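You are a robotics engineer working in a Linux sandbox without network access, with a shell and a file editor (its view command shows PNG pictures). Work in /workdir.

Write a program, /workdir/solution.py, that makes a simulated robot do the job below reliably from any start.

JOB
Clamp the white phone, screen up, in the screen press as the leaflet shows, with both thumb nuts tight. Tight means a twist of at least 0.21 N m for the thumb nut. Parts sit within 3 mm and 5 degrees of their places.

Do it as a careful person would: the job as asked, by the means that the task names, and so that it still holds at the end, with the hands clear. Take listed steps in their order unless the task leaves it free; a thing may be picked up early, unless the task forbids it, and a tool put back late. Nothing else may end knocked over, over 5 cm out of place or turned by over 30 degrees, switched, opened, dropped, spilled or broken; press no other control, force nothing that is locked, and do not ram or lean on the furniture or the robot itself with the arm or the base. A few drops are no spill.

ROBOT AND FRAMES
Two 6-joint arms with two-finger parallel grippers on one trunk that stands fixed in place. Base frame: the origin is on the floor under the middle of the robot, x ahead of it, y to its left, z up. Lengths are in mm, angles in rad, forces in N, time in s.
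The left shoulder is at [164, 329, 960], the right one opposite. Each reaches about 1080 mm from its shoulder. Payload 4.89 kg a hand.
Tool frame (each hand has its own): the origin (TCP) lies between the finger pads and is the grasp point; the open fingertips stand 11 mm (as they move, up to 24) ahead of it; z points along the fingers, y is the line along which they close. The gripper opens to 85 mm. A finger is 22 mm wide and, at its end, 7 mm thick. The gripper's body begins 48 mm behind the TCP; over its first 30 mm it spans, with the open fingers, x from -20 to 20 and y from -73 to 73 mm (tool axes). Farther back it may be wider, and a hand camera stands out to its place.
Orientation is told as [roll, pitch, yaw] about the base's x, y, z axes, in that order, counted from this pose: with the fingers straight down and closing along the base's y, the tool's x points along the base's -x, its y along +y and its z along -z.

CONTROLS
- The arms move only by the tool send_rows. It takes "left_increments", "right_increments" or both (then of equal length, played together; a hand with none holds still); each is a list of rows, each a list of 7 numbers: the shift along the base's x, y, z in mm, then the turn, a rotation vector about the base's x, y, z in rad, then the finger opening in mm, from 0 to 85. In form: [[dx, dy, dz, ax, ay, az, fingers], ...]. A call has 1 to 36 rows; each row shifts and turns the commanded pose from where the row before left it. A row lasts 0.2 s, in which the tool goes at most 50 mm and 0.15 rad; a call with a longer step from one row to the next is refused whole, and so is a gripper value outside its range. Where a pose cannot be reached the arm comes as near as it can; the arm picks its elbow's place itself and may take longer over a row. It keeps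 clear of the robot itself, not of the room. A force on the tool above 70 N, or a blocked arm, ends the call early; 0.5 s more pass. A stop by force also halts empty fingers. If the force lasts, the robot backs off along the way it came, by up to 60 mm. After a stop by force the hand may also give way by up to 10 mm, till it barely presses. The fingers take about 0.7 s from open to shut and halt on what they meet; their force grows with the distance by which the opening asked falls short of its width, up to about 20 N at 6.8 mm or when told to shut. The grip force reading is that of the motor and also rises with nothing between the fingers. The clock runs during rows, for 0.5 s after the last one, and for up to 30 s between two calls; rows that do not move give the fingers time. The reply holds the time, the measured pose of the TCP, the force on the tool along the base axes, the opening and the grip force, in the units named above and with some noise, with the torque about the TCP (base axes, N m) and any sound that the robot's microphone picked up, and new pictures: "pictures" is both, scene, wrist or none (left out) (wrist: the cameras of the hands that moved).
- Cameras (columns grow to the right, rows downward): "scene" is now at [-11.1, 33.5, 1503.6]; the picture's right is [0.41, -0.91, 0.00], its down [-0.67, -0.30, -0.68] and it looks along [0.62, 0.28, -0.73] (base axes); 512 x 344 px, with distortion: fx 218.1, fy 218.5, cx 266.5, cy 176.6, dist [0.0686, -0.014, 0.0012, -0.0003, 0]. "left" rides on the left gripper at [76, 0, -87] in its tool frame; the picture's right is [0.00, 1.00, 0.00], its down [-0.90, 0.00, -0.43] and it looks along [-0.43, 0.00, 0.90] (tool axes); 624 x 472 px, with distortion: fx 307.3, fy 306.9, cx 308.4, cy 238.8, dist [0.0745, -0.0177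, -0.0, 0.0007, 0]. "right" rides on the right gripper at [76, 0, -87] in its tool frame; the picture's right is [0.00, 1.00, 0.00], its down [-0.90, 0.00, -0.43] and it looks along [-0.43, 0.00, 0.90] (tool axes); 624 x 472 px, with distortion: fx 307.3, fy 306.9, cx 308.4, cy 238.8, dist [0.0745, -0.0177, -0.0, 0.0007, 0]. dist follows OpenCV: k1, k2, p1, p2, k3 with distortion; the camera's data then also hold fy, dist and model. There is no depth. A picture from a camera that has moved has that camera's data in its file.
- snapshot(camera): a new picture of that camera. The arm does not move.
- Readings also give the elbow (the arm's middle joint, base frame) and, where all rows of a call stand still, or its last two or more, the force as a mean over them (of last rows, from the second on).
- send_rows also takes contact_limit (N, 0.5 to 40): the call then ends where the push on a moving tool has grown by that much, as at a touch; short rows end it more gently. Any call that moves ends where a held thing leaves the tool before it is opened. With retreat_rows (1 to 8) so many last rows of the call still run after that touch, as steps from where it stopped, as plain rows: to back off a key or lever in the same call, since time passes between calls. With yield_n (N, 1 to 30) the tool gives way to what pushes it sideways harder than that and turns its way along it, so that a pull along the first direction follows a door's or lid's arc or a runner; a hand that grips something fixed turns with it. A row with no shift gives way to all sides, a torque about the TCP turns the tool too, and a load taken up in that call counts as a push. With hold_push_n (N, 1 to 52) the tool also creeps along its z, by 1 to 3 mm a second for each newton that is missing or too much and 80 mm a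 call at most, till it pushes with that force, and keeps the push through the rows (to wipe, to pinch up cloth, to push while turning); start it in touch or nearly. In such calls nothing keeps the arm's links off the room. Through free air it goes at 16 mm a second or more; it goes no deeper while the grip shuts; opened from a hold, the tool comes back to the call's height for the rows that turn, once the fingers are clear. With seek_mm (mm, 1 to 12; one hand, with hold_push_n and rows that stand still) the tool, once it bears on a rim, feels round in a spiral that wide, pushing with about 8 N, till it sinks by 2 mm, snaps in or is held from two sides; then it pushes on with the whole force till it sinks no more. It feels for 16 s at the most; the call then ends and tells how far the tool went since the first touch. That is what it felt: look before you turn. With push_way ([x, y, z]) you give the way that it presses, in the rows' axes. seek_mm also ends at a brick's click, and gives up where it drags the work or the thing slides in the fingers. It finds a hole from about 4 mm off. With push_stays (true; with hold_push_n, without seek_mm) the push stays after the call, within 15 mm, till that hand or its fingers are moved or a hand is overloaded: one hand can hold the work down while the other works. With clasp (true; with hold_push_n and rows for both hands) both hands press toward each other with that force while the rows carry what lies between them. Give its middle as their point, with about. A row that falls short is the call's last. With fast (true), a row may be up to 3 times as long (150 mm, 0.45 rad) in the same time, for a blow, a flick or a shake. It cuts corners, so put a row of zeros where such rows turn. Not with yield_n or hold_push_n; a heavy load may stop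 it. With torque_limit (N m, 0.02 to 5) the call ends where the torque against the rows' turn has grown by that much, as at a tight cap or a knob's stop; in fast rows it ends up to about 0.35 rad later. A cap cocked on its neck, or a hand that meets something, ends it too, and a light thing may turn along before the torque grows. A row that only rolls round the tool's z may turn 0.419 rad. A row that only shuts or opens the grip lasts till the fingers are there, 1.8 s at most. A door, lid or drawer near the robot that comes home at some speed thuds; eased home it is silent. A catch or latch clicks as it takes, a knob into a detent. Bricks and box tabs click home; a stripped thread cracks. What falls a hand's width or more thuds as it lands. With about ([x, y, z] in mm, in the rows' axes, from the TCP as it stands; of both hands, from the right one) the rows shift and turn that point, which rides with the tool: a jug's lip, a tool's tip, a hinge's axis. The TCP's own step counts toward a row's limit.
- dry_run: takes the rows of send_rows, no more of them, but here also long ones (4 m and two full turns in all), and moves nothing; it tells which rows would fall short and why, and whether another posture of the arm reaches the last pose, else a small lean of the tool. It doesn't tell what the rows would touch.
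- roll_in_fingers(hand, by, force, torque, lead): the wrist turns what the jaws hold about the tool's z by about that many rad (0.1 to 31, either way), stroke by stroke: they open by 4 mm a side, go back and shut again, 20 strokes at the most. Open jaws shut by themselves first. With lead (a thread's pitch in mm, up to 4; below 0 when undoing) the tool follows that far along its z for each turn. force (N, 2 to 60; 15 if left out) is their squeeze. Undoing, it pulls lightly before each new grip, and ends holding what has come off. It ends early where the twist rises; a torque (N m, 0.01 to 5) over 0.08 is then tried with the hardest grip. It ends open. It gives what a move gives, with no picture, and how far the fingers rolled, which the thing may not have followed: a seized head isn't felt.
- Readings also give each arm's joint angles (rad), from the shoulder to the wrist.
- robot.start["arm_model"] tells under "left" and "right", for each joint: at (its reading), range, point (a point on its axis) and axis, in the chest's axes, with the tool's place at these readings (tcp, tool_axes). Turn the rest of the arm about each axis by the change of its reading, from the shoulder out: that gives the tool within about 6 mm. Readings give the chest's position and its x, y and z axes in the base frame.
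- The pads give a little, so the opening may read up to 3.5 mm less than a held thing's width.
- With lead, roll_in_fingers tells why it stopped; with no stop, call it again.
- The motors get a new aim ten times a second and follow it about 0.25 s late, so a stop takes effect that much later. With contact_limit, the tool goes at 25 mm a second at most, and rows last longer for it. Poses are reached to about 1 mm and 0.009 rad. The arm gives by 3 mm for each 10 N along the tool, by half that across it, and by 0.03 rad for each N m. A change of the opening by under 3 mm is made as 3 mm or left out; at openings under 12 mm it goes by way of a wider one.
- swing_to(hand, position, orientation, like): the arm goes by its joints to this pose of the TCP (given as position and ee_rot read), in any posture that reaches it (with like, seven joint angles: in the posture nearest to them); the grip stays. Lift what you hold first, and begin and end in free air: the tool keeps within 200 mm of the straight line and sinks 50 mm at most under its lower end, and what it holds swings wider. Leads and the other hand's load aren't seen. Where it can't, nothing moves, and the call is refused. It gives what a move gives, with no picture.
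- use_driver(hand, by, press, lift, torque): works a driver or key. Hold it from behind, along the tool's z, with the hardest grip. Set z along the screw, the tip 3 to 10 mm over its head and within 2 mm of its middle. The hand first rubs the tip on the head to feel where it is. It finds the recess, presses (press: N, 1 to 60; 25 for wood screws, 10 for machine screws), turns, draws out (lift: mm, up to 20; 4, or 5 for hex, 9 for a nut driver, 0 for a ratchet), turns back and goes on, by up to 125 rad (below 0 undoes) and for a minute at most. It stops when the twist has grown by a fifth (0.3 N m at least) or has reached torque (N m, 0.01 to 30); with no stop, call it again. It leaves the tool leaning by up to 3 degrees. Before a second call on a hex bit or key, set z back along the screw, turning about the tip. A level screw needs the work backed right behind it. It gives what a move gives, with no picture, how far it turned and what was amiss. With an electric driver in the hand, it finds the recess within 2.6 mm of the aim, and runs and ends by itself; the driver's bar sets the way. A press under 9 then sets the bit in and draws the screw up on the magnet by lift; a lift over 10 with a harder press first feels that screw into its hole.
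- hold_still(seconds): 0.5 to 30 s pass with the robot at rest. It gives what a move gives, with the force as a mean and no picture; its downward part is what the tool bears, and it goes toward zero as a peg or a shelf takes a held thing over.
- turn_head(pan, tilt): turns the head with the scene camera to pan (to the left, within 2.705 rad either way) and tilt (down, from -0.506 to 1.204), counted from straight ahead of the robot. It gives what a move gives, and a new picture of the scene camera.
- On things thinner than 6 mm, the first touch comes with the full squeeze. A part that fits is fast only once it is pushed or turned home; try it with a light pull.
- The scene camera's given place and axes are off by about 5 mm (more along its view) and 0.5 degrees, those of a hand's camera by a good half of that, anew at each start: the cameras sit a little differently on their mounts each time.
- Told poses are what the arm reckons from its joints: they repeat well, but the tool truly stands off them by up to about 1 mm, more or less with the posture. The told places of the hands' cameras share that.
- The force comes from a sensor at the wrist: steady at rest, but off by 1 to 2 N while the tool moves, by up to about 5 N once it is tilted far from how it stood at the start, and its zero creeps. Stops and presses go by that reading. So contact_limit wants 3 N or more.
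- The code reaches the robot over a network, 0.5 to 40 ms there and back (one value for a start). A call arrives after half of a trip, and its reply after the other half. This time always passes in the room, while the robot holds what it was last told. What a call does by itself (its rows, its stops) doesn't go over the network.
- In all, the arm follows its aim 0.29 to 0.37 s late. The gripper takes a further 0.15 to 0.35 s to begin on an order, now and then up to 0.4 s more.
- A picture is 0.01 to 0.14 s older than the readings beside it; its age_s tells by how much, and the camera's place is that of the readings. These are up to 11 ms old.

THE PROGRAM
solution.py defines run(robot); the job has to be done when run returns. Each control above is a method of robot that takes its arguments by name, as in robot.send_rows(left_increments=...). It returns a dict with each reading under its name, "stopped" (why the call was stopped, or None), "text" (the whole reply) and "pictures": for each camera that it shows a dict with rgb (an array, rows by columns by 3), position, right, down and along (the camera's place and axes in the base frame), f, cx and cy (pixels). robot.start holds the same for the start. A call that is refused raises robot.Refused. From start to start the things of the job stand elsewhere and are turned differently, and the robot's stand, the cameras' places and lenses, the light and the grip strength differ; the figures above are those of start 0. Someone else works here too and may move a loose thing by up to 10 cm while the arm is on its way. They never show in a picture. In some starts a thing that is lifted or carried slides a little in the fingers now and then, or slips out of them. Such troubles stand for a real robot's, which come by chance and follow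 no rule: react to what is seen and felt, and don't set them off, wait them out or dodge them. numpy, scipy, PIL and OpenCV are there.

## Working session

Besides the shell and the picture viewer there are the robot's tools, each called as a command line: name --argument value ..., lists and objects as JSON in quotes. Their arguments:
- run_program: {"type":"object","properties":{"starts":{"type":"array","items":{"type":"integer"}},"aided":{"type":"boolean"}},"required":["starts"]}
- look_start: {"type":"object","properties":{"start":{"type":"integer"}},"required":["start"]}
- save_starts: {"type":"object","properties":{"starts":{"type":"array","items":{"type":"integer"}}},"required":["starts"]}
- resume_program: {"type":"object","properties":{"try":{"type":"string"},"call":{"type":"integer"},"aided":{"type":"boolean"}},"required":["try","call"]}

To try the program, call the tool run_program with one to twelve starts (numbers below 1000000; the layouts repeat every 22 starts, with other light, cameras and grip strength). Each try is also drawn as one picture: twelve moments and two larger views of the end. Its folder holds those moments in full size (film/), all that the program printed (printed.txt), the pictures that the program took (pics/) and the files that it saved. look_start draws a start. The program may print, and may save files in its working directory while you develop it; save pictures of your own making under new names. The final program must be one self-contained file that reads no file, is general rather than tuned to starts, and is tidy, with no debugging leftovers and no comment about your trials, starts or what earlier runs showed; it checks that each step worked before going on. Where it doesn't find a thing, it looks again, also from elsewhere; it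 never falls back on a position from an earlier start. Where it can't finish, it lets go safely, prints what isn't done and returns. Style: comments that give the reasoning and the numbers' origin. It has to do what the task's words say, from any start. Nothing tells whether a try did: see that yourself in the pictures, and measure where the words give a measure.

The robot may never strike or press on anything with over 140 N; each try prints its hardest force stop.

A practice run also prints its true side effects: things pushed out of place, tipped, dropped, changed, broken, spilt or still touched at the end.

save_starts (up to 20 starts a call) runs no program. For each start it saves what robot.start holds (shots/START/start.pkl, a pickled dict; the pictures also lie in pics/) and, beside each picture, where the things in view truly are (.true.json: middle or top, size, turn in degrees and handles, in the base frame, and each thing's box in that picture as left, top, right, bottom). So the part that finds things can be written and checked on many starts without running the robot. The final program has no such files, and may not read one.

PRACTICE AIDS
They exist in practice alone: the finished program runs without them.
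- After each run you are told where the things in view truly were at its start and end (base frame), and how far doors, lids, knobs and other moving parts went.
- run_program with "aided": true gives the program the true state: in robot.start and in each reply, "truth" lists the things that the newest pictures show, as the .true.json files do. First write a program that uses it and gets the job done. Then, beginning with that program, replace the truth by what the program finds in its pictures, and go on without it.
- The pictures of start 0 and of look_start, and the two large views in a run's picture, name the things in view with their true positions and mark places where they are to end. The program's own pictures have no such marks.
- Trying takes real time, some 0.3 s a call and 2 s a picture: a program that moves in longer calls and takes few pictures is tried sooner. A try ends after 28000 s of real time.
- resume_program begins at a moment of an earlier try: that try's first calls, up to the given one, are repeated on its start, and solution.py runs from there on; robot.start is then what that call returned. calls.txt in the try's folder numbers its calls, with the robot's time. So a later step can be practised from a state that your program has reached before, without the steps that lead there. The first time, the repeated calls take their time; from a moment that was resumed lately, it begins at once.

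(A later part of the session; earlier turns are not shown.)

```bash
            goal = press @ over_seat @ inv(self.in_hand)
            if self.slid_far():
                raise Setback(f"the {name} has slid far in the fingers")
            near = (norm(goal[:3, 3] - arm.T[:3, 3]) < 1.5
                    and norm(turn_between(arm.T, goal)) < DEGREE)
            if not near:
                arm.follow([moved(arm.aim, goal[:3, 3] - arm.T[:3, 3], turn_between(arm.T, goal))],
                           speed=5, spin=0.04, rest=2)
            arm.settle(goal)
            if near:
                break
        return goal

    def slid_far(self):
        return (norm(turn_between(self.as_picked, self.in_hand)) > 12 * DEGREE
                or norm(self.as_picked[:3, 3] - self.in_hand[:3, 3]) > 12)

    def set_in(self, name):
        """Carry the held part to the press and lower it onto its seat, or a nut onto its stud."""
        arm, bench, shape = self.arm, self.bench, PARTS[name]
        mouth = STUD_TOP if shape in (BAR, NUT) else GUIDE_TOP
        rest = STUD_TOP - 4 if shape is NUT else SEAT_HEIGHT[name]  # a nut's thread begins 4 mm in
        ground, (points, gaps) = bench.heights(grow=1), hand_points(shape.width + 9, shape.width)
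        if self.slid_far():
            raise Setback(f"the {name} has slid far in the fingers")
        if shape is NUT:
            ways = [heading(bench.local(self.at_nut(name, rest) @ self.in_hand))]
        else:
            ways = [0, np.pi]
        tools = []
        for turned in ways:
            tool = self.seat(name, turned) @ inv(self.in_hand)
            over = moved(tool, (mouth + 11 - SEAT_HEIGHT[name]) * UP)
            if self.reaches(over, points, 2) and bench.headroom(ground, tool, points, gaps) > -2:
                change = arm.stance(over)[0] - arm.stance(arm.T)[0]
                tools.append((abs(change[5]), turned, over))
        if not tools:
            raise Setback(f"the {name} cannot be set in as it is held")
        _, turned, over = min(tools, key=lambda entry: entry[0])
        self.travel(over)
        self.line_up(name, turned, mouth + 11)
        # If it catches, the next tries feel one step of the aim to either side.
        for aside in ((0, 0), (0, 0), (0.8, 0), (-0.8, 0), (0, 0.8), (0, -0.8)):
            goal = self.line_up(name, turned, mouth + 2)
            if any(aside):
                arm.settle(moved(goal, bench.frame[:3, :2] @ aside))
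            for depth, force in ((mouth - 6, 7), (rest - 1.5, 12)):
                under = bench.local(arm.T @ self.in_hand)[2, 3]
                if under > depth + 1 and self.lower(under - depth, force) > 1.5:
                    break
            under = bench.local(arm.T @ self.in_hand)[2, 3]
            if under > rest + 1.5:
                self.measure_held(self.picture())
                under = bench.local(arm.T @ self.in_hand)[2, 3]
            if under < rest + 2:
                break
            arm.shift((mouth + 3 - under) * UP, speed=5, rest=2)
        else:
            raise Setback(f"the {name} does not go in")
        if shape is NUT:  # a first turn about the stud, so that the thread holds it
            axis, start = pose(self.seat(name)[:3, 3]), arm.aim
            arm.follow([axis @ pose(-angle * THREAD_LEAD / (2 * np.pi) * UP, -angle * UP)
                        @ inv(axis) @ start for angle in np.arange(0.12, 2.5, 0.12)])
        self.let_go()

    def recover(self):
        """After a setback: free the hand, so that the part can be looked for anew."""
        arm = self.arm
        arm.follow([], rest=3)
        if self.held and arm.opening > PARTS[self.held].width - 6:
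            self.rise()
            self.put_aside()
            return
        if self.held:
            below = self.bench.local(arm.T @ self.in_hand)
            self.bench.loose[self.held] = self.bench.frame @ pose(below[:3, 3] * (1, 1, 0),
                                                                  heading(below) * UP)
            self.held = None
        elif arm.fingers == 0 and arm.opening > 3:
            arm.set_fingers(min(arm.opening + 8, 85))
        self.rise()

    def mount(self, name):
        """Get a part onto its seat, and see that it lies there."""
        bench, troubled = self.bench, False
        for _ in range(16):
            try:
                if troubled:
                    self.recover()
                    troubled = False
                view = self.locate(name)
                beside, above, angle = self.seat_error(name, bench.loose[name])
                if beside < 2.2 and angle < 3 * DEGREE and -2.5 < above < (9 if name in NUTS else 2):
                    bench.seated[name] = bench.loose.pop(name)
                    return
                if self.pick(name, view):
                    self.set_in(name)
                else:
                    self.put_aside()
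            except Setback as setback:
                print(f"{name}: {setback}; trying again")
                troubled = True
        raise Failure(f"the {name} could not be set in")

    # ---- the nuts

    def at_nut(self, name, height):
        """The tool around a nut whose underside is at that height.

        A stroke of the wrist turns 2.6 rad clockwise; from this yaw the camera stays on the
        robot's side of the stud, away from the leaflet.
        """
        place = (self.studs[name], 0, height + 3.5 + fingertip(NUT.width))
        return self.bench.frame @ pose(place, (np.pi / 2 + 1.3) * UP) @ FINGERS_DOWN

    def take_nut(self, name):
        goal = self.at_nut(name, self.bench.local(self.bench.seated[name])[2, 3])
        stance = self.arm.stance(goal)[0]
        self.travel(self.arm.from_stance(stance + (0, 0, 25, 0, 0, 0)))
        self.arm.set_fingers(NUT.width + 12)
        self.arm.follow([moved(goal, 13 * UP)], speed=8)
        self.arm.settle(moved(goal, 13 * UP))
        if self.lower(self.arm.T[2, 3] - goal[2, 3], force=8) > 2:
            raise Setback(f"the fingers met something over the {name}")
        self.arm.settle(goal)

    def run_down(self, name):
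        self.take_nut(name)
        for _ in range(2):
            if self.arm.roll(by=31) < 30:
                break
        self.rise()
        self.bench.seated[name] = self.seat(name)

    def tighten(self, name):
        self.take_nut(name)
        self.arm.roll(by=6, torque=TIGHTEN_TO)
        self.rise()

    def work(self):
        self.find_press()
        self.measure_press()
        self.survey()
        for name in STACK:
            self.mount(name)
            self.to_do.remove(name)
        self.studs = dict(zip(NUTS, (-STUD_X, STUD_X)))
        for name in NUTS:
            self.mount(name)
            self.run_down(name)
            self.to_do.remove(name)
        for name in NUTS[::-1] + NUTS[::-1]:
            self.tighten(name)
        self.to_do.clear()
        self.look_at(apply(self.bench.frame, (0, 0, 50)), 260, pitch=0.5)


def facing_away(T):
    """The level pose at T whose y points away from the robot; the press is the same both ways."""
    angle = heading(T) + (0 if T[:2, 1] @ T[:2, 3] > 0 else np.pi)
    return pose(T[:3, 3], angle * UP)


def run(robot):
    job = Job(robot)
    try:
        job.work()
    except (Failure, Setback, robot.Refused) as trouble:
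        print(f"Stopped: {trouble}. Not done: {', '.join(job.to_do)}.")
E
cat > src/9_debug.py <<'E'


# ---- DEV ONLY
import pickle, time, functools, traceback
np.set_printoptions(precision=2, suppress=True, linewidth=200)
_log = []; _calls = []; _clock = [0]; _t0 = time.time()
def LOG(*a):
    _log.append(f'{_clock[0]:6.1f} #{len(_calls):<3d} ' + ' '.join(str(x) for x in a))
def _s(T): return f'{T[:3,3]} {np.degrees(Rotation.from_matrix(T[:3,:3]).as_euler("xyz")).round(1)}'
class _Proxy:
    def __init__(s, r): s._r = r; s.start = r.start; s.Refused = r.Refused
    def __getattr__(s, n):
        f = getattr(s._r, n)
        def g(**k):
            o = f(**k); _calls.append((n, k, {a: b for a, b in o.items()})); _clock[0] = o.get('clock', _clock[0])
            h = 'left' if 'left_increments' in k or k.get('hand') == 'left' else 'right'
            extra = [l for l in o['text'].split('\n') if not l.startswith(('left', 'right', 'chest', 'head', 'clock', 'taken', 'stops so'))]
            if extra or 'contact_limit' in k or 'torque_limit' in k:
                LOG('   ', n, {a: b for a, b in k.items() if 'incr' not in a and a != 'hand'}, [e[:24] + '.. as asked' if 'as was asked' in e else e[:130] for e in extra], o.get(h + '_position'), 'F', o.get(h + '_force'), 'T', o.get(h + '_ft_torque'), o.get(h + '_opening'))
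            return o
        return g
def _wrap(cls, name, after):
    f = getattr(cls, name)
    @functools.wraps(f)
    def g(self, *a, **k):
        try: r = f(self, *a, **k)
        except (Setback, Failure) as e:
            if not hasattr(e, 'seen'): e.seen = 1; LOG('!!', name, str(e)[:120])
            raise
        m = after(self, r, *a, **k)
        if m: LOG(name, m)
        return r
    setattr(cls, name, g)
def _b(j): b = j.bench; return f'press {_s(b.frame)} leaflet {None if b.leaflet is None else _s(b.local(b.leaflet))} edges {b.left} {b.right} {b.front}'
_wrap(Job, 'find_press', lambda j, r: j.arm.hand + ' ' + _b(j))
_wrap(Job, 'measure_press', lambda j, r: _b(j) + ' cam ' + _s(j.camera_error))
_wrap(Job, 'survey', lambda j, r, *a: f'{a} edges {j.bench.left} {j.bench.right} {j.bench.front} ' + '; '.join(f'{n[:9]} {T[:3,3].round()}' for n, T in j.bench.loose.items()))
_wrap(Job, 'locate', lambda j, r, n, *a: f'{n} {_s(j.bench.loose[n])} local {_s(j.bench.local(j.bench.loose[n]))}')
_wrap(Job, 'pick', lambda j, r, n, *a: f'{n} exact={r} grasp {_s(inv(j.as_picked) @ FINGERS_DOWN)} open {j.arm.opening} slack {j.arm.stance(j.arm.T)[2]:.0f} side {j.sideroom(j.arm.T, hand_points(60)[0]):.0f}')
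_fit = Fit.__init__; _last = [None]
def _fi(s, *a, **k): _fit(s, *a, **k); _last[0] = s
Fit.__init__ = _fi
_wrap(Job, 'measure_held', lambda j, r, *a: f'slid {_s(inv(j.as_picked) @ j.in_hand)} at {_s(j.bench.local(r[1]))} m {_last[0].match:.2f}')
for _n in ('set_in', 'put_aside', 'recover', 'mount', 'run_down', 'tighten'):
    _wrap(Job, _n, lambda j, r, *a: f'{a} done {"" if r is None else r}')
for _n in ('travel', 'look_at', 'line_up'):
    _wrap(Job, _n, lambda j, r, *a, **k: None)
_run = run
def run(robot):
    _log.clear(); _calls.clear()
    try: _run(_Proxy(robot))
    except Exception:
        LOG(traceback.format_exc()); raise
    finally:
        LOG('real', round(time.time() - _t0), 'cpu', round(time.process_time()))
        open('log.txt', 'w').write('\n'.join(_log) + '\n')
        if not getattr(robot, 'replayed', False):
            for n, k, o in _calls:
                o['pictures'] = {c: dict(p, rgb=cv2.imencode('.png', p['rgb'])[1]) for c, p in (o.get('pictures') or {}).items()}
            pickle.dump((robot.start, _calls), open('calls.pkl', 'wb'))
E
cat > build.sh <<'E'
cd /workdir
if [ "$1" = final ]; then cat src/[1-5]_*.py > solution.py; else cat src/[1-5]_*.py src/9_debug.py $2 > solution.py; fi
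python3 -m py_compile solution.py
E
cat > dev/t3.py <<'E'
import pickle,time,json,glob
exec(''.join(open(f).read() for f in sorted(glob.glob('src/[1-5]_*.py'))))
np.set_printoptions(precision=1,suppress=True,linewidth=200)
def s(T): return f'{T[:3,3].round()} {np.degrees(Rotation.from_matrix(T[:3,:3]).as_euler("xyz")).round()}'
class R:
    def __init__(s,st): s.start=st
Arm.follow=lambda self,poses,**k: setattr(self,'T',poses[-1]) or print('park',self.hand,poses[-1][:2,3].round(),end=' ')
NM={'white phone':'phone'}
for n in range(22):
    st=pickle.load(open(f'shots/{n}/start.pkl','rb')); j=Job(R(st)); print(n,end=' '); j.find_press(); b=j.bench
    T=j.arm.T@pose(turn=(.2,.3,.5)); assert np.allclose(j.arm.from_stance(j.arm.stance(T)[0]),T)
    print(j.arm.hand,s(b.frame),'leaf',s(b.local(b.leaflet)),b.left,b.right,b.front)
E
sh build.sh; python3 dev/t3.py
```

```text
0 park right [495.  25.] left [751. 497. 740.] [  0.   0. -48.] leaf [-70. 196.   0.] [ 0.  0. -0.] -544.0 372.0 -272.0
1 park left [589. 120.] right [ 856. -221.  740.] [  0.   0. -92.] leaf [-80. 180.   0.] [0. 0. 6.] -560.0 372.0 -270.0
2 right [ 851. -256.  740.] [  0.   0. -88.] leaf [-104.  166.    0.] [0. 0. 0.] -550.0 360.0 -266.0
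3 park left [565. 132.] right [ 870. -209.  740.] [  0.   0. -92.] leaf [ 82. 182.   0.] [0. 0. 9.] -560.0 370.0 -272.0
4 right [ 859. -207.  740.] [  0.   0. -92.] leaf [ 44. 166.   0.] [0. 0. 2.] -560.0 366.0 -268.0
5 park left [581.  24.] right [ 863. -308.  740.] [  0.   0. -92.] leaf [-44. 134.   0.] [0. 0. 0.] -558.0 366.0 -272.0
6 park left [595.  88.] right [ 867. -219.  740.] [  0.   0. -88.] leaf [118. 142.   0.] [0. 0. 6.] -552.0 361.2 -274.0
7 right [ 869. -204.  740.] [  0.   0. -88.] leaf [ 34. 170.   0.] [ 0.  0. -7.] -556.0 366.0 -272.0
8 right [ 930. -226.  740.] [  0.   0. -88.] leaf [-40. 146.   0.] [ 0.  0. -7.] -555.2 374.0 -273.20000000000005
9 right [ 873. -315.  740.] [  0.   0. -88.] leaf [ 66. 178.   0.] [ 0.  0. -6.] -560.0 364.0 -278.0
10 Traceback (most recent call last):
  File "/workdir/dev/t3.py", line 12, in <module>
    print(j.arm.hand,s(b.frame),'leaf',s(b.local(b.leaflet)),b.left,b.right,b.front)
                                         ~~~~~~~^^^^^^^^^^^
  File "<string>", line 628, in local
ValueError: matmul: Input operand 1 does not have enough dimensions (has 0, gufunc core with signature (n?,k),(k,m?)->(n?,m?) requires 1)
```

```bash
cd /workdir && ls && cat build.sh && wc -l src/* && cat src/1_shapes.py src/2_vision.py
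```

```text
__pycache__
build.sh
dev
old
pics
runs
shots
solution.py
src
start0
view
cd /workdir
if [ "$1" = final ]; then cat src/[1-5]_*.py > solution.py; else cat src/[1-5]_*.py src/9_debug.py $2 > solution.py; fi
python3 -m py_compile solution.py
  189 src/1_shapes.py
  286 src/2_vision.py
  127 src/3_arm.py
  138 src/4_bench.py
  583 src/5_job.py
   60 src/9_debug.py
 1383 total
"""Clamp the phone in the screen press.

The leaflet's order is: green pad, phone (screen up), red pad, pressure plate (boss up),
bridge bar over both studs, two thumb nuts. One arm does it all. Every thing is found by
its colour and then measured by fitting its known outline to the hand camera's pictures.
Lengths are in mm, angles in rad, and a pose is a 4 x 4 matrix.
"""
import itertools

import cv2
import numpy as np
from numpy.linalg import inv, norm
from scipy.ndimage import gaussian_filter1d, maximum_filter1d
from scipy.spatial import ConvexHull
from scipy.spatial.transform import Rotation

# ---------------------------------------------------------------------------- geometry

UP = np.array([0.0, 0.0, 1.0])
DEGREE = np.pi / 180
FINGERS_DOWN = np.diag([-1.0, 1.0, -1.0, 1.0])  # the tool at roll = pitch = yaw = 0


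def pose(at=(0, 0, 0), turn=(0, 0, 0)):
    T = np.eye(4)
    T[:3, :3] = cv2.Rodrigues(np.array(turn, float))[0]
    T[:3, 3] = at
    return T


def apply(T, points):
    return np.asarray(points, float) @ T[:3, :3].T + T[:3, 3]


def moved(T, shift=(0, 0, 0), turn=(0, 0, 0)):
    """T shifted, and turned about its own origin, both along the base's axes."""
    return pose(T[:3, 3] + shift, turn) @ pose(-T[:3, 3]) @ T


def turn_between(A, B):
    return Rotation.from_matrix(B[:3, :3] @ A[:3, :3].T).as_rotvec()


def tilt(T):
    return np.arccos(np.clip(T[2, 2], -1, 1))


def heading(T):
    return np.arctan2(T[1, 0], T[0, 0])


def ramp(x, low, high):
    """0 at low, 1 at high, straight between them."""
    return np.clip((x - low) / (high - low), 0, 1)


# ------------------------------------------------------------------------------ shapes

class Solid:
    """A convex body. Its stuff says what it looks like; a traced one is used to measure."""

    def __init__(self, stuff, corners, traced=True):
        self.stuff, self.traced = stuff, traced
        self.corners = np.array(corners, float)
        self.planes = np.unique(ConvexHull(self.corners).equations.round(6), axis=0)

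    def entry(self, eyes, rays):
        """How far each ray runs before it enters the body; infinite where it misses."""
        outside = eyes @ self.planes[:, :3].T + self.planes[:, 3]
        rate = rays @ self.planes[:, :3].T + 1e-12
        run = -outside / rate
        near = np.where(rate < 0, run, 0).max(-1)
        far = np.where(rate > 0, run, np.inf).min(-1)
        return np.where(near < far, near, np.inf)


def box(xs, ys, zs):
    return list(itertools.product(xs, ys, zs))


def prism(plan, low, high):
    return [(x, y, z) for x, y in plan for z in (low, high)]


def face(plan, z):
    return prism(plan, z - 0.04, z)


def circle(radius, x=0.0, count=32):
    angles = np.arange(count) * 2 * np.pi / count
    return [(x + radius * np.cos(a), radius * np.sin(a)) for a in angles]


def rounded(half_length, half_width, radius):
    return [(i * (half_length - radius + radius * np.cos(a)),
             j * (half_width - radius + radius * np.sin(a)))
            for i in (-1, 1) for j in (-1, 1) for a in np.linspace(0, np.pi / 2, 5)]


class Shape:
    """A rigid thing, with its origin in the middle of its underside and x along it.

    The first solid is the face that it is searched by. grip is the range of heights over
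    which its sides can be held.
    """

    def __init__(self, solids, grip=None):
        self.solids, self.grip = solids, grip
        self.stuff = solids[0].stuff
        self.face = solids[0].corners.max(0)
        self.corners = np.concatenate([s.corners for s in solids])
        self.length, self.width, _ = np.ptp(self.corners, axis=0)
        self.height = self.corners[:, 2].max()
        self.round = self.length < 1.1 * self.width


# The sizes of the kit were triangulated from close pictures of the hand camera.
BASE_TOP, GUIDE_TOP, STUD_TOP = 12.0, 41.0, 74.0  # over the bench
STUD_X = 90.0  # each stud, from the middle of the press
THREAD_LEAD = 1.25  # M8


def press_shape():
    """Blue base, two black U-guides with chamfered lips (0.7 mm of play a side), studs."""
    solids = [Solid("blue", box((-111.7, 111.7), (-47.7, 47.7), (1.6, 11.2))
                    + box((-111.1, 111.1), (-47.1, 47.1), (1.0, 11.8)))]
    wall, lip = (BASE_TOP, GUIDE_TOP - 3), (GUIDE_TOP,)
    for i in (-1, 1):
        solids.append(Solid("black", box((66.7 * i, 71.6 * i), (-35.35, 35.35), wall)
                            + box((69.0 * i, 71.6 * i), (-35.35, 35.35), lip)))
        for j in (-1, 1):
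            solids.append(Solid("black", box((46.1 * i, 66.7 * i), (30.45 * j, 35.35 * j), wall)
                                + box((46.1 * i, 66.7 * i), (32.8 * j, 35.35 * j), lip)))
        solids.append(Solid("steel", prism(circle(4.5, STUD_X * i, 12), BASE_TOP, STUD_TOP),
                            traced=False))
    return Shape(solids)


def pad_shape(colour, width=59.4):
    return Shape([Solid(colour, prism(rounded(65.9, width / 2, 6), 0.4, 8))], grip=(0, 8))


def faced_shape(stuff, plan, grip, *more):
    """A metal part: its sides mirror what is around it, so only the top face is traced."""
    low, top = grip
    return Shape([Solid(stuff, face(plan, top)),
                  Solid("side", prism(plan, low, top - 0.05), traced=False), *more], grip)


def hand_shape(opening):
    """What the hand camera sees of the gripper: palm, fingers and their links."""
    end, half = fingertip(opening), opening / 2
    bodies = [box((-22, 22), (-40, 40), (-78, -47))]
    for j in (-1, 1):
        bodies.append(box((-11.5, 11.5), (j * (half - 0.3), j * (half + 8)), (end + 0.5,))
                      + box((-11.5, 11.5), (j * (half - 0.3), j * (half + 15)),
                            (end - 20, end - 40)))
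        bodies.append(box((-15, 15), (j * (half + 4), j * (half + 31)), (end - 38, end - 60))
                      + box((-20, 20), (j * 6, j * 73), (-60, -78)))
    return Shape([Solid("hand", corners, traced=False) for corners in bodies])


def fingertip(opening):
    """How far the fingertips stand ahead of the TCP; from touching a table at each opening."""
    return float(np.interp(opening, (0, 24, 45, 60, 72, 85), (24.3, 24, 21.9, 19.2, 16.1, 11.1)))


PRESS = press_shape()
PHONE = Shape([Solid("black", face(rounded(64.1, 27.8, 4.9), 9.5)),  # the screen
               Solid("side", prism(rounded(66, 29.7, 7), 0, 9.4), traced=False)], grip=(0, 9))
PLATE = faced_shape("grey", rounded(65.8, 29.6, 5.7), (0, 7.8),
                    Solid("steel", prism(circle(16, count=16), 7.8, 16), traced=False))
BAR = faced_shape("orange", rounded(105.85, 11.9, 0.1), (0, 9.9),
                  *[Solid("hole", face(circle(4.75, STUD_X * i), 9.95)) for i in (-1, 1)])
NUT = faced_shape("yellow", circle(14.7), (5, 14.95),  # a knurled disc on a narrow collar
                  Solid("hole", face(circle(4.15), 15)),
                  Solid("side", prism(circle(8, count=12), 0, 5), traced=False))
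# An A3 sheet that leans back by 30 degrees; the origin is the middle of its lower edge.
LEAFLET = Shape([Solid("paper", box((-213, 213), (-3, 195), (0,))
                       + box((-213, 213), (-3,), (8,))
                       + box((-213, 213), (146, 156), (268,)), traced=False)])

# Leaflet steps 2 to 6: each part lies on the one before. The nuts of step 7 lie on the bar.
STACK = {"green pad": pad_shape("green"), "phone": PHONE, "red pad": pad_shape("red"),
         "pressure plate": PLATE, "bridge bar": BAR}
NUTS = ("first thumb nut", "second thumb nut")
PARTS = {**STACK, **{name: NUT for name in NUTS}}
SEAT_HEIGHT = dict(zip(PARTS, (BASE_TOP, 20.0, 29.3, 37.3, 53.3, 63.3, 63.3)))


# ------------------------------------------------------------------------------ vision

# Hue ranges in degrees, wide enough for the cameras' colour casts.
HUES = {"red": (-15, 17), "orange": (19, 37), "yellow": (37, 66), "green": (82, 140),
        "table": (165, 204), "blue": (210, 268)}


class View:
    """One picture with its camera. told is the camera's pose as the robot gives it."""

    def __init__(self, picture):
        self.rgb = picture["rgb"].astype(np.float32)
        self.lens = np.array([[picture["f"], 0, picture["cx"]],
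                              [0, picture.get("fy", picture["f"]), picture["cy"]], [0, 0, 1]])
        self.dist = np.array(picture.get("dist", np.zeros(5)), float)
        axes = np.array([picture["right"], picture["down"], picture["along"]]).T
        self.told = pose(picture["position"], Rotation.from_matrix(axes).as_rotvec())
        self.T = self.told
        self.hand = []  # (shape, pose) of the gripper, where it is in the picture
        self.maps = {}

    def pixels(self, points):
        """Pixels of points in the camera's frame; the clips keep far ones from folding back."""
        x, y = np.clip(points[:, :2] / np.maximum(points[:, 2:], 1e-3), -3, 3).T
        k1, k2, p1, p2, k3 = self.dist
        r2 = np.minimum(x * x + y * y, 3.5)
        swell = 1 + r2 * (k1 + r2 * (k2 + r2 * k3))
        u = x * swell + 2 * p1 * x * y + p2 * (r2 + 2 * x * x)
        v = y * swell + 2 * p2 * x * y + p1 * (r2 + 2 * y * y)
        return np.stack([u, v], 1) * self.lens.diagonal()[:2] + self.lens[:2, 2]

    def project(self, T, points):
        return self.pixels(apply(inv(self.T) @ T, points))

    def rays(self, uv):
        flat = cv2.undistortPoints(np.asarray(uv, float).reshape(-1, 1, 2), self.lens, self.dist)
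        return np.c_[flat.reshape(-1, 2), np.ones(len(flat))] @ self.T[:3, :3].T

    def on_plane(self, uv, frame, z):
        """Where pixels lie on the plane at height z of a frame, in that frame."""
        eye, rays = apply(inv(frame), self.T[:3, 3]), self.rays(uv) @ frame[:3, :3]
        return (eye + rays * (z - eye[2]) / np.minimum(rays[:, 2:], -0.05))[:, :2]

    def grid(self, frame, xs, ys, z):
        """Pixels of a level grid in a frame, with rows along ys and columns along xs."""
        x, y = np.meshgrid(xs, ys)
        uv = self.project(frame, np.c_[x.ravel(), y.ravel(), np.full(x.size, z)])
        return uv.reshape(*x.shape, 2)

    def inside(self, uv, margin=0):
        size = np.array(self.rgb.shape[1::-1])
        return ((uv >= margin) & (uv <= size - 1 - margin)).all(-1)

    def likeness(self, stuff):
        """How much each pixel looks like that stuff, from 0 to 1."""
        if stuff not in self.maps:
            smooth = cv2.GaussianBlur(self.rgb, (0, 0), 0.7)
            hue, saturation, value = cv2.split(cv2.cvtColor(smooth, cv2.COLOR_RGB2HSV))
            chroma = saturation * value
            if stuff in HUES:
                low, high = HUES[stuff]
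                beyond = np.abs((hue - (low + high) / 2 + 180) % 360 - 180) - (high - low) / 2
                like = ramp(beyond, 3, -3) * ramp(saturation, 0.18, 0.32) * ramp(chroma, 10, 24)
            elif stuff == "black":
                like = ramp(value, 110, 70) * ramp(chroma, 36, 20)
            else:
                like = ramp(value, 55, 85) * ramp(saturation, 0.32, 0.2)
            self.maps[stuff] = like.astype(np.float32)
        return self.maps[stuff]

    def uncovered(self, things, grow=3):
        """1 at the pixels that show neither the gripper nor one of these things, else 0."""
        mask = np.ones(self.rgb.shape[:2], np.uint8)
        for shape, T in things + self.hand:
            for solid in shape.solids:
                rim = outline(self, solid, T, step=12)
                if rim:
                    cv2.fillPoly(mask, [np.round(rim[1]).astype(np.int32)], 0)
        return cv2.erode(mask, np.ones((2 * grow + 1,) * 2, np.uint8)).astype(np.float32)


def sample(image, uv, border=cv2.BORDER_CONSTANT):
    uv = uv.astype(np.float32)
    return cv2.remap(image, uv[..., 0], uv[..., 1], cv2.INTER_LINEAR, borderMode=border)


def outline(view, solid, T, step=4):
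    """A solid's silhouette, every few pixels: own points, pixels, outward normals, depths."""
    to_camera = inv(view.T) @ T
    seen = apply(to_camera, solid.corners)
    ahead = seen[:, 2] > 5
    if ahead.sum() < 3:
        return None
    corners, seen = solid.corners[ahead], seen[ahead]
    flat = seen[:, :2] / seen[:, 2:] * view.lens[0, 0]
    a = cv2.convexHull(flat.astype(np.float32), returnPoints=False).ravel()
    b = np.roll(a, -1)
    length = norm(flat[b] - flat[a], axis=1) + 1e-9
    ends = np.cumsum(length)
    count = int(np.clip(ends[-1] / step, 32, 500))
    along = (np.arange(count) + 0.5) * ends[-1] / count
    side = np.searchsorted(ends, along)
    a, b, share = a[side], b[side], 1 - (ends[side] - along) / length[side]
    share = share * seen[a, 2] / (share * seen[a, 2] + (1 - share) * seen[b, 2])  # perspective
    run = corners[b] - corners[a]
    points = corners[a] + run * share[:, None]
    here = apply(to_camera, points)
    uv = view.pixels(here)
    du, dv = (view.pixels(apply(to_camera, points + 1e-3 * run)) - uv).T
    return points, uv, np.stack([dv, -du], 1) / (np.hypot(du, dv)[:, None] + 1e-12), here[:, 2]


def first_hit(view, uv, things):
    """Depth and stuff of the nearest known solid at each pixel."""
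    rays, depth, stuff = view.rays(uv), np.full(len(uv), np.inf), np.full(len(uv), "", "U8")
    for shape, T in things:
        eye, own_rays = apply(inv(T), view.T[:3, 3]), rays @ T[:3, :3]
        passing = norm(np.cross(own_rays, eye), axis=1) / norm(own_rays, axis=1)
        near = np.flatnonzero(passing < norm(shape.corners, axis=1).max())
        for solid in shape.solids:
            run = solid.entry(eye, own_rays[near])
            nearer = run < depth[near]
            depth[near[nearer]], stuff[near[nearer]] = run[nearer], solid.stuff
    return depth, stuff


class Edges:
    """The picture's edges within reach pixels of where a shape's outline should be.

    A long reach goes by likeness alone, which is hard to mislead; a short one goes by the
    colours on both sides of the outline, which is good to a tenth of a pixel.
    """

    def __init__(self, view, shape, T, things, reach):
        self.view, self.count, self.share = view, 0, 0.0
        coarse = reach > 4
        rims = [(outline(view, s, T), s.stuff) for s in shape.solids
                if s.traced and not (coarse and s.stuff == "hole")]
        rims = [(*rim, np.full(len(rim[0]), stuff, "U8")) for rim, stuff in rims if rim]
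        if not rims:
            return
        points, uv, normal, depth, stuff = (np.concatenate(column) for column in zip(*rims))
        # Keep what is in sight, with the same stuff within and a different one beyond.
        keep, everything = view.inside(uv, 5), things + view.hand + [(shape, T)]
        behind, hit = first_hit(view, uv - 2 * normal, everything)
        keep &= (hit == stuff) & (behind > depth - 15)
        for gap in (1, 4):
            behind, hit = first_hit(view, uv + gap * normal, everything)
            keep &= (hit != stuff) & (behind > depth - 10) & (hit != "steel") & (hit != "hand")
        self.count, self.share = keep.sum(), keep.mean()
        if not self.count:
            return
        self.points, uv, self.normal, stuff = points[keep], uv[keep], normal[keep], stuff[keep]
        steps = np.arange(-reach - 4, reach + 4.1, 0.5)
        lines = uv[:, None] + steps[:, None] * self.normal[:, None]
        slope = self.by_likeness(lines, stuff) if coarse else self.by_colour(lines, stuff, steps)
        favour = (np.abs(steps) <= reach) * np.exp(-0.5 * (steps / reach) ** 2)
        best = np.argmax(slope * favour, axis=1).clip(1, len(steps) - 2)
        before, peak, after = (slope[np.arange(self.count), best + k] for k in (-1, 0, 1))
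        self.weight = ramp(peak, 0.3, 1) * (peak >= before) * (peak >= after)
        offset = steps[best] + 0.25 * (after - before) / np.maximum(2 * peak - before - after, 1e-9)
        self.found = uv + np.where(self.weight > 0, offset, 0)[:, None] * self.normal

    def by_likeness(self, lines, stuff):
        profile = np.zeros(lines.shape[:2])
        for kind in set(stuff):
            profile[stuff == kind] = sample(self.view.likeness(kind), lines[stuff == kind],
                                            cv2.BORDER_REPLICATE)
        return -gaussian_filter1d(profile, 4, order=1, mode="nearest") / 0.06  # 1: a clear step

    def by_colour(self, lines, stuff, steps):
        colours = sample(self.view.rgb, lines, cv2.BORDER_REPLICATE)
        inner = colours[:, np.abs(steps + 2.75) < 1].mean(1)
        change = colours[:, np.abs(steps - 2.75) < 1].mean(1) - inner
        # Shade on a coloured thing scales its colour, so that kind of change counts little.
        own = inner / (norm(inner, axis=1, keepdims=True) + 1e-6)
        shade = own * (change * own).sum(1, keepdims=True)
        change -= 0.9 * np.isin(stuff, ("red", "green", "blue"))[:, None] * shade
        change /= norm(change, axis=1, keepdims=True) + 1e-6
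        profile = (colours * change[:, None]).sum(2)
        return gaussian_filter1d(profile, 1.8, order=1, mode="nearest") / 3  # 1: 20 grey levels

    def misfit(self, T):
        return ((self.view.project(T, self.points) - self.found) * self.normal).sum(1)


def solve(misfit, weight, start, spread, reach):
    """Robust least squares; each unknown is expected within its spread of zero.

    Points along one edge err together, so each counts as if good to 1.5 pixels only.
    """
    x, scale = start / spread, max(0.4, reach / 4)
    for _ in range(5):
        error = misfit(x * spread)
        rates = np.array([misfit((x + 1e-3 * unit) * spread) - error
                          for unit in np.eye(len(x))]) / 1e-3
        pull = rates * weight / (1 + (error / scale) ** 2) / 1.5 ** 2
        x = x - np.linalg.solve(pull @ rates.T + np.eye(len(x)), pull @ error + x)
    return x * spread


# How far a pose may be from its guess: along and about the thing's own x, y and z.
LYING = np.array([20, 20, 0.4, 0.003, 0.003, 0.3])
ANYHOW = np.array([20, 20, 10, 0.2, 0.2, 0.3])
FIXED = np.array([0.4, 0.4, 0.3, 0.0015, 0.0015, 0.0015])
HELD = np.array([10, 1, 3, 0.02, 0.15, 0.02])
FAR, NEAR = (14, 10, 6, 3, 2), (6, 3, 2)  # the reach, in pixels, of each round of a fit


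class Fit:
    """A shape's pose, fitted to its edges in some views.

    share is how much of the outline was in sight, match how much of that was met.
    """

    def __init__(self, views, shape, guess, things, spread, reaches=NEAR):
        self.T, self.share, self.match = guess, 0.0, 0.0
        spread = spread * (1, 1, 1, 1, 1, 1e-6 if shape.round else 1)
        x = np.zeros(6)
        for reach in reaches:
            edges = [e for e in (Edges(v, shape, self.T, things, reach) for v in views) if e.count]
            if not edges:
                return

            def misfit(x):
                T = guess @ pose(x[:3], x[3:])
                return np.concatenate([e.misfit(T) for e in edges])

            weight = np.concatenate([e.weight for e in edges])
            x = solve(misfit, weight, x, spread, reach)
            self.T = guess @ pose(x[:3], x[3:])
        self.share = max(e.share for e in edges)
        self.match = np.mean((weight > 0.2) * ramp(np.abs(misfit(x)), 1.4, 0.6))

    @property
    def good(self):
        return self.share > 0.3 and self.match > 0.6


def best_match(evidence, xs, ys, template, reach, angles):
    """Slide and turn a template over a map: the best (score, x, y, angle)."""
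    cell = xs[1] - xs[0]
    span = cell * np.arange(-np.ceil(reach / cell), np.ceil(reach / cell) + 1)
    x, y = np.meshgrid(span, span)
    best = (-np.inf, 0, 0, 0)
    for angle in angles:
        cos, sin = np.cos(angle), np.sin(angle)
        within, around = template(x * cos + y * sin, y * cos - x * sin)
        kernel = (within / within.sum() - around / around.sum()).astype(np.float32) / 2
        score = cv2.filter2D(evidence, -1, kernel, borderType=cv2.BORDER_CONSTANT)
        row, column = np.unravel_index(np.argmax(score), score.shape)
        best = max(best, (score[row, column], xs[column], ys[row], angle))
    return best


def spot(view, shape, frame, things, heights=(0,)):
    """Rough poses at which a shape may lie level at these heights of a frame, best first."""
    free = view.uncovered(things)
    like = view.likeness(shape.stuff)
    blobs = cv2.morphologyEx((like * free > 0.5).astype(np.uint8), cv2.MORPH_CLOSE,
                             np.ones((5, 5), np.uint8))
    half_length, half_width, top = shape.face
    reach = np.hypot(half_length, half_width) + 10

    def template(x, y):
        beyond = (np.hypot(x, y) - half_length if shape.round
                  else np.maximum(np.abs(x) - half_length, np.abs(y) - half_width))
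        return (beyond < 0) & (beyond > -10), (beyond > 1) & (beyond < 9)

    found, signed = [], (2 * like - 1) * free
    for contour in cv2.findContours(blobs, cv2.RETR_EXTERNAL, cv2.CHAIN_APPROX_SIMPLE)[0]:
        for height in heights:
            plan = view.on_plane(contour, frame, height + top).astype(np.float32)
            size = cv2.contourArea(plan) / (4 * half_length * half_width)
            if not 0.2 < size < 4 or np.ptp(plan, axis=0).max() > 5 * reach:
                continue
            xs, ys = (np.arange(low - 20, high + 20, 2.0)
                      for low, high in zip(plan.min(0), plan.max(0)))
            evidence = sample(signed, view.grid(frame, xs, ys, height + top))
            score, x, y, angle = best_match(evidence, xs, ys, template, reach,
                                            [0] if shape.round else np.arange(0, np.pi, 0.07))
            if score > 0.4:
                found.append((score, frame @ pose((x, y, height), angle * UP)))
    return [T for _, T in sorted(found, key=lambda entry: -entry[0])]
```

```bash
cd /workdir && cat src/3_arm.py src/4_bench.py
```

```text
# --------------------------------------------------------------------------------- arm

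class Setback(Exception):
    """A step did not work, but it can be tried again after a new look."""


class Failure(Exception):
    """The job cannot be finished."""


class Arm:
    """One arm: its readings, its geometry, and moves along given poses."""

    AIM_STEP, TURN_STEP = 1.0, 0.5 * DEGREE  # the motors take their aim in steps of this size

    def __init__(self, robot, hand):
        self.robot, self.hand = robot, hand
        model = robot.start["arm_model"][hand]
        joint, across = np.array(model["point"]), np.array(model["axis"][1])
        self.base = joint[0] + robot.start["chest position"]
        self.links = sum(norm(np.cross(joint[b] - joint[a], across)) for a, b in ((1, 3), (3, 4)))
        self.forearm_aside, self.wrist_aside = (joint[4:6] - joint[0]) @ across
        self.knuckle = abs((joint[6] - joint[5]) @ model["axis"][5])
        self.tool = (model["tcp"] - joint[5]) @ model["tool_axes"][2]
        self.note(robot.start)
        self.aim, self.fingers = self.T, min(self.opening, 85.0)

    def note(self, reply):
        turn = Rotation.from_euler("xyz", reply[self.hand + "_ee_rot"]).as_rotvec()
        self.T = pose(reply[self.hand + "_position"], turn) @ FINGERS_DOWN
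        self.opening = reply[self.hand + "_opening"]
        self.force = np.array(reply[self.hand + "_force"])
        self.torque = np.array(reply[self.hand + "_ft_torque"])

    def stance(self, T):
        """A pose as the arm makes it.

        Gives [swing of the shoulder, the wrist's distance, the TCP's height, the three wrist
        angles], where the forearm ends, and how much more the elbow could stretch.
        """
        wrist = T[:3, 3] - self.tool * T[:3, 2] - self.base
        swing = np.arctan2(wrist[1], wrist[0]) - np.arcsin(
            np.clip(self.wrist_aside / norm(wrist[:2]), -1, 1))
        out, across, _ = pose(turn=swing * UP)[:3, :3].T
        pitch = np.arctan2(T[:3, 2] @ out, -T[2, 2])
        lean = np.arcsin(np.clip(T[:3, 2] @ across, -1, 1))
        knuckle = out * np.cos(pitch) + UP * np.sin(pitch)
        twist = np.arctan2(-knuckle @ T[:3, 1], -knuckle @ T[:3, 0])
        wrist = wrist - self.knuckle * knuckle
        forearm_end = self.base + wrist + (self.forearm_aside - self.wrist_aside) * across
        slack = self.links - np.hypot(wrist @ out, wrist[2])
        return np.array([swing, wrist @ out, T[2, 3], pitch, lean, twist]), forearm_end, slack

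    def from_stance(self, stance):
        """The pose of a stance, drawn in where the elbow would have to be quite straight."""
        swing, distance, height, pitch, lean, twist = stance
        hand = (pose(turn=(0, -pitch, 0)) @ pose((self.knuckle, 0, 0), (lean, 0, 0))
                @ pose((0, 0, -self.tool), twist * UP) @ FINGERS_DOWN)
        rise = height - hand[2, 3] - self.base[2]
        distance = min(distance, np.sqrt(max((self.links - 3) ** 2 - rise ** 2, 0)))
        return pose(self.base, swing * UP) @ pose((distance, self.wrist_aside, rise)) @ hand

    def follow(self, poses, speed=25.0, spin=0.13, rest=1, **limit):
        """Go straight from pose to pose at speed mm a row. False if a given limit ended it."""
        rows, at = [], self.aim
        for T in poses:
            shift, turn = T[:3, 3] - at[:3, 3], turn_between(at, T)
            count = max(1, int(np.ceil(max(norm(shift) / speed, norm(turn) / spin))))
            rows += [(np.r_[shift, turn] / count).tolist() + [self.fingers]] * count
            at = T
        rows += [[0.0] * 6 + [self.fingers]] * rest
        for first in range(0, len(rows), 36):
            reply = self.robot.send_rows(**{self.hand + "_increments": rows[first:first + 36]},
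                                         **limit)
            self.note(reply)
            if reply["stopped"]:
                self.aim = self.T
                if limit and "asked" in reply["stopped"]:
                    return False
                raise Setback(reply["stopped"])
        self.aim = at
        if norm(at[:3, 3] - self.T[:3, 3]) > 8 or norm(turn_between(at, self.T)) > 0.06:
            self.aim = self.T
            raise Setback("the arm fell short")
        return True

    def shift(self, by, **options):
        return self.follow([moved(self.aim, by)], **options)

    def settle(self, goal):
        """Step the aim till the measured pose is the nearest one that the motors can take."""
        for _ in range(3):
            shift, turn = goal[:3, 3] - self.T[:3, 3], turn_between(self.T, goal)
            shift[np.abs(shift) < 0.55 * self.AIM_STEP] = 0
            turn[np.abs(turn) < 0.65 * self.TURN_STEP] = 0
            if not shift.any() and not turn.any():
                return
            self.follow([moved(self.aim, shift, turn)])

    def set_fingers(self, opening):
        if opening != self.fingers:
            self.fingers = float(opening)
            self.follow([])

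    def roll(self, **how):
        """Turn a nut between the fingers along its thread; gives the angle rolled."""
        reply = self.robot.roll_in_fingers(hand=self.hand, lead=THREAD_LEAD, **how)
        self.note(reply)
        self.aim, self.fingers = self.T, float(np.clip(self.opening, 0, 85))
        return reply["fingers rolled"]


def hand_points(*openings):
    """Points over the gripper and its camera (tool frame), and the gap that each must keep."""
    fingers, body = [], []
    for opening, j in itertools.product(openings, (-1, 1)):
        end, half = fingertip(opening), opening / 2
        for back, thick in ((0, 7), (5, 8.5), (10, 10), (20, 13), (30, 14)):
            fingers += box(np.linspace(-11, 11, 5), j * (half + np.linspace(0, thick, 3)),
                           (end - back,))
        body += box((-15, 0, 15), j * (half + np.linspace(0, 31, 4)), (end - 38,))
    body += box((-20, -7, 7, 20), np.linspace(-73, 73, 12), (-48, -78))
    body += [(x, y, z) for x, y in circle(45, count=16) for z in (-80, -110, -150, -200, -250)]
    body += box(np.linspace(52, 102, 5), np.linspace(-22, 22, 4), (-76, -112))  # the camera
    return np.array(fingers + body), np.r_[np.full(len(fingers), 0.3), np.full(len(body), 8.0)]


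# ------------------------------------------------------------------------------- bench

class Bench:
    """What is known of the workplace.

    frame is the press's pose: x along it to the right, y away from the robot, z = 0 on the
    bench top. The maps are laid out in that frame.
    """

    XS, YS = np.arange(-640.0, 640, 2), np.arange(-400.0, 440, 2)
    STRANGER_HEIGHT = 32  # taken for what is no part of the kit: the tray stands 28 mm high

    def __init__(self, frame):
        self.frame, self.leaflet = frame, None
        self.loose, self.seated = {}, {}  # poses by name; a part in neither has to be found
        self.cover = np.zeros((len(self.YS), len(self.XS)), np.int8)  # bare 1, covered -1
        self.left = self.right = self.front = 0.0

    def things(self, without=None):
        known = [(PRESS, self.frame)] + ([] if self.leaflet is None else [(LEAFLET, self.leaflet)])
        return known + [(PARTS[name], T) for name, T in {**self.loose, **self.seated}.items()
                        if name != without]

    def local(self, T):
        return inv(self.frame) @ T

    def find_leaflet(self, views):
        """Find the leaflet by its lower edge: white margin behind, bench before and beside."""
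        def template(x, y):
            return ((np.abs(x) < 210) & (np.abs(y - 8) < 6),
                    (np.abs(x) < 245) & (np.abs(y) < 14) & ((y < -2) | (np.abs(x) > 216)))

        ys, total, seen = np.arange(30.0, 330, 2), 0, 0
        for view in views:
            uv, free = view.grid(self.frame, self.XS, ys, 0), view.uncovered([(PRESS, self.frame)])
            total = total + sample((view.likeness("grey") - view.likeness("table")) * free, uv)
            seen = seen + sample(free, uv)
        score, x, y, angle = best_match(total / np.maximum(seen, 1), self.XS, ys, template, 250,
                                        np.arange(-30, 31, 1.5) * DEGREE)
        if score > 0.5:
            self.leaflet = self.frame @ pose((x, y, 0), angle * UP)

    def sketch(self, view):
        """First map of the bench top, from the scene camera."""
        colours = sample(view.rgb, view.grid(self.frame, self.XS, self.YS, 0))
        hue, saturation, value = cv2.split(cv2.cvtColor(cv2.blur(colours, (3, 3)),
                                                        cv2.COLOR_RGB2HSV))
        low, high = HUES["table"]
        bare = (hue > low) & (hue < high) & (saturation > 0.25) & (value > 60)
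        bare &= np.abs(hue - np.median(hue[bare])) < 8  # the arms' caps are a little bluer
        self.cover[bare] = 1
        self.find_edges()

    def find_edges(self):
        bare = cv2.morphologyEx((self.cover > 0).astype(np.uint8), cv2.MORPH_OPEN, np.ones((5, 5)))
        rows = [self.XS[row > 0] for row in bare[np.abs(self.YS + 60) < 170] if row.any()]
        columns = [self.YS[line > 0] for line in bare.T[np.abs(self.XS) < 280] if line.any()]
        self.left = np.percentile([row[0] for row in rows], 30)
        self.right = np.percentile([row[-1] for row in rows], 70)
        self.front = np.percentile([line[0] for line in columns], 30)

    def search(self, view, name, heights=(0,)):
        """The pose of a part anywhere in a view, or None."""
        shape, others, best = PARTS[name], self.things(name), (0, None)
        for guess in spot(view, shape, self.frame, others, heights)[:2 + 2 * len(heights)]:
            tries = [(0, ANYHOW)] if len(heights) > 1 else []
            if abs(self.local(guess)[2, 3]) < 1:
                tries.append((0.12, LYING))  # lying flat on the bench is the likelier pose
            for bonus, spread in tries:
                fit = Fit([view], shape, guess, others, spread, FAR)
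                x, y, z = self.local(fit.T)[:3, 3]
                if (fit.good and fit.share > 0.55 and fit.match + bonus > best[0]
                        and self.left < x < self.right and y > self.front - 25 and -9 < z < 90):
                    best = (fit.match + bonus, fit.T)
        return best[1]

    def observe(self, view, held=None):
        """Bring the loose parts and the map up to date from a picture of the hand camera."""
        for name, T in list(self.loose.items()):
            if norm(T[:3, 3] - view.T[:3, 3]) < 420:
                fit = Fit([view], PARTS[name], T, self.things(name), LYING, NEAR)
                if fit.share > 0.55 and fit.good:
                    self.loose[name] = fit.T
                elif fit.share > 0.4 and fit.match < 0.4:
                    del self.loose[name]
        for name in PARTS:
            if name not in self.loose and name not in self.seated and name != held:
                T = self.search(view, name)
                if T is not None:
                    self.loose[name] = T
        uv = view.grid(self.frame, self.XS, self.YS, 0)
        x, y, z = self.local(view.T)[:3, 3]
        steep = np.hypot(*np.meshgrid(self.XS - x, self.YS - y)) < 1.3 * z
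        seen = steep & (sample(view.uncovered(self.things(), grow=5), uv) > 0.99)
        self.cover[seen] = np.where(sample(view.likeness("table"), uv) > 0.3, 1, -1)[seen]

    def cells(self, points):
        """Column and row in the height map (1 mm cells) of points in the bench's frame."""
        cells = np.round(points[:, :2] - (self.XS[0], self.YS[0])).astype(np.int32)
        return np.clip(cells, 0, (2 * len(self.XS) - 1, 2 * len(self.YS) - 1))

    def heights(self, without=None, grow=2):
        """How high things stand on each square mm, each grown sideways by grow mm."""
        covered = (self.cover < 0) & (self.YS[:, None] > self.front + 12)
        covered = cv2.resize(covered.astype(np.uint8), None, fx=2, fy=2,
                             interpolation=cv2.INTER_NEAREST)
        for shape, T in self.things():
            plan = cv2.convexHull(self.cells(apply(self.local(T), shape.corners)))
            cv2.fillConvexPoly(covered, plan, 0)
            cv2.polylines(covered, [plan], True, 0, 9)
        covered = cv2.morphologyEx(covered, cv2.MORPH_OPEN, np.ones((9, 9)))  # specks, shadows
        ground = covered.astype(np.float32) * self.STRANGER_HEIGHT
        for shape, T in self.things(without):
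            own = inv(T) @ self.frame
            for solid in shape.solids:
                cells = self.cells(apply(self.local(T), solid.corners))
                (c0, r0), (c1, r1) = cells.min(0), cells.max(0) + 1
                x, y = np.meshgrid(np.arange(c0, c1) + self.XS[0], np.arange(r0, r1) + self.YS[0])
                sky = apply(own, np.dstack([x, y, np.full(x.shape, 500)]))
                patch = ground[r0:r1, c0:c1]
                np.maximum(patch, 500 - solid.entry(sky, -own[:3, 2]), out=patch)
        for column, row in self.cells(np.array([(-STUD_X, 0), (STUD_X, 0)])):
            patch = ground[row - 6:row + 7, column - 6:column + 7]  # as wide as the hand's
            np.maximum(patch, STUD_TOP, out=patch)  # points lie apart, so that none misses it
        return cv2.dilate(ground, np.ones((2 * grow + 1,) * 2, np.uint8))

    def headroom(self, ground, T, points, gaps=0):
        """By how much points that ride with T could sink before one of them loses its gap."""
        here = apply(self.local(T), points)
        columns, rows = self.cells(here).T
        return (here[:, 2] - ground[rows, columns] - gaps).min()

    def sideroom(self, points):
        """How far points stay within the bench's ends, beyond which a wall may stand."""
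        x = apply(inv(self.frame), points)[..., 0]
        return min(np.min(x) - self.left, self.right - np.max(x))
```

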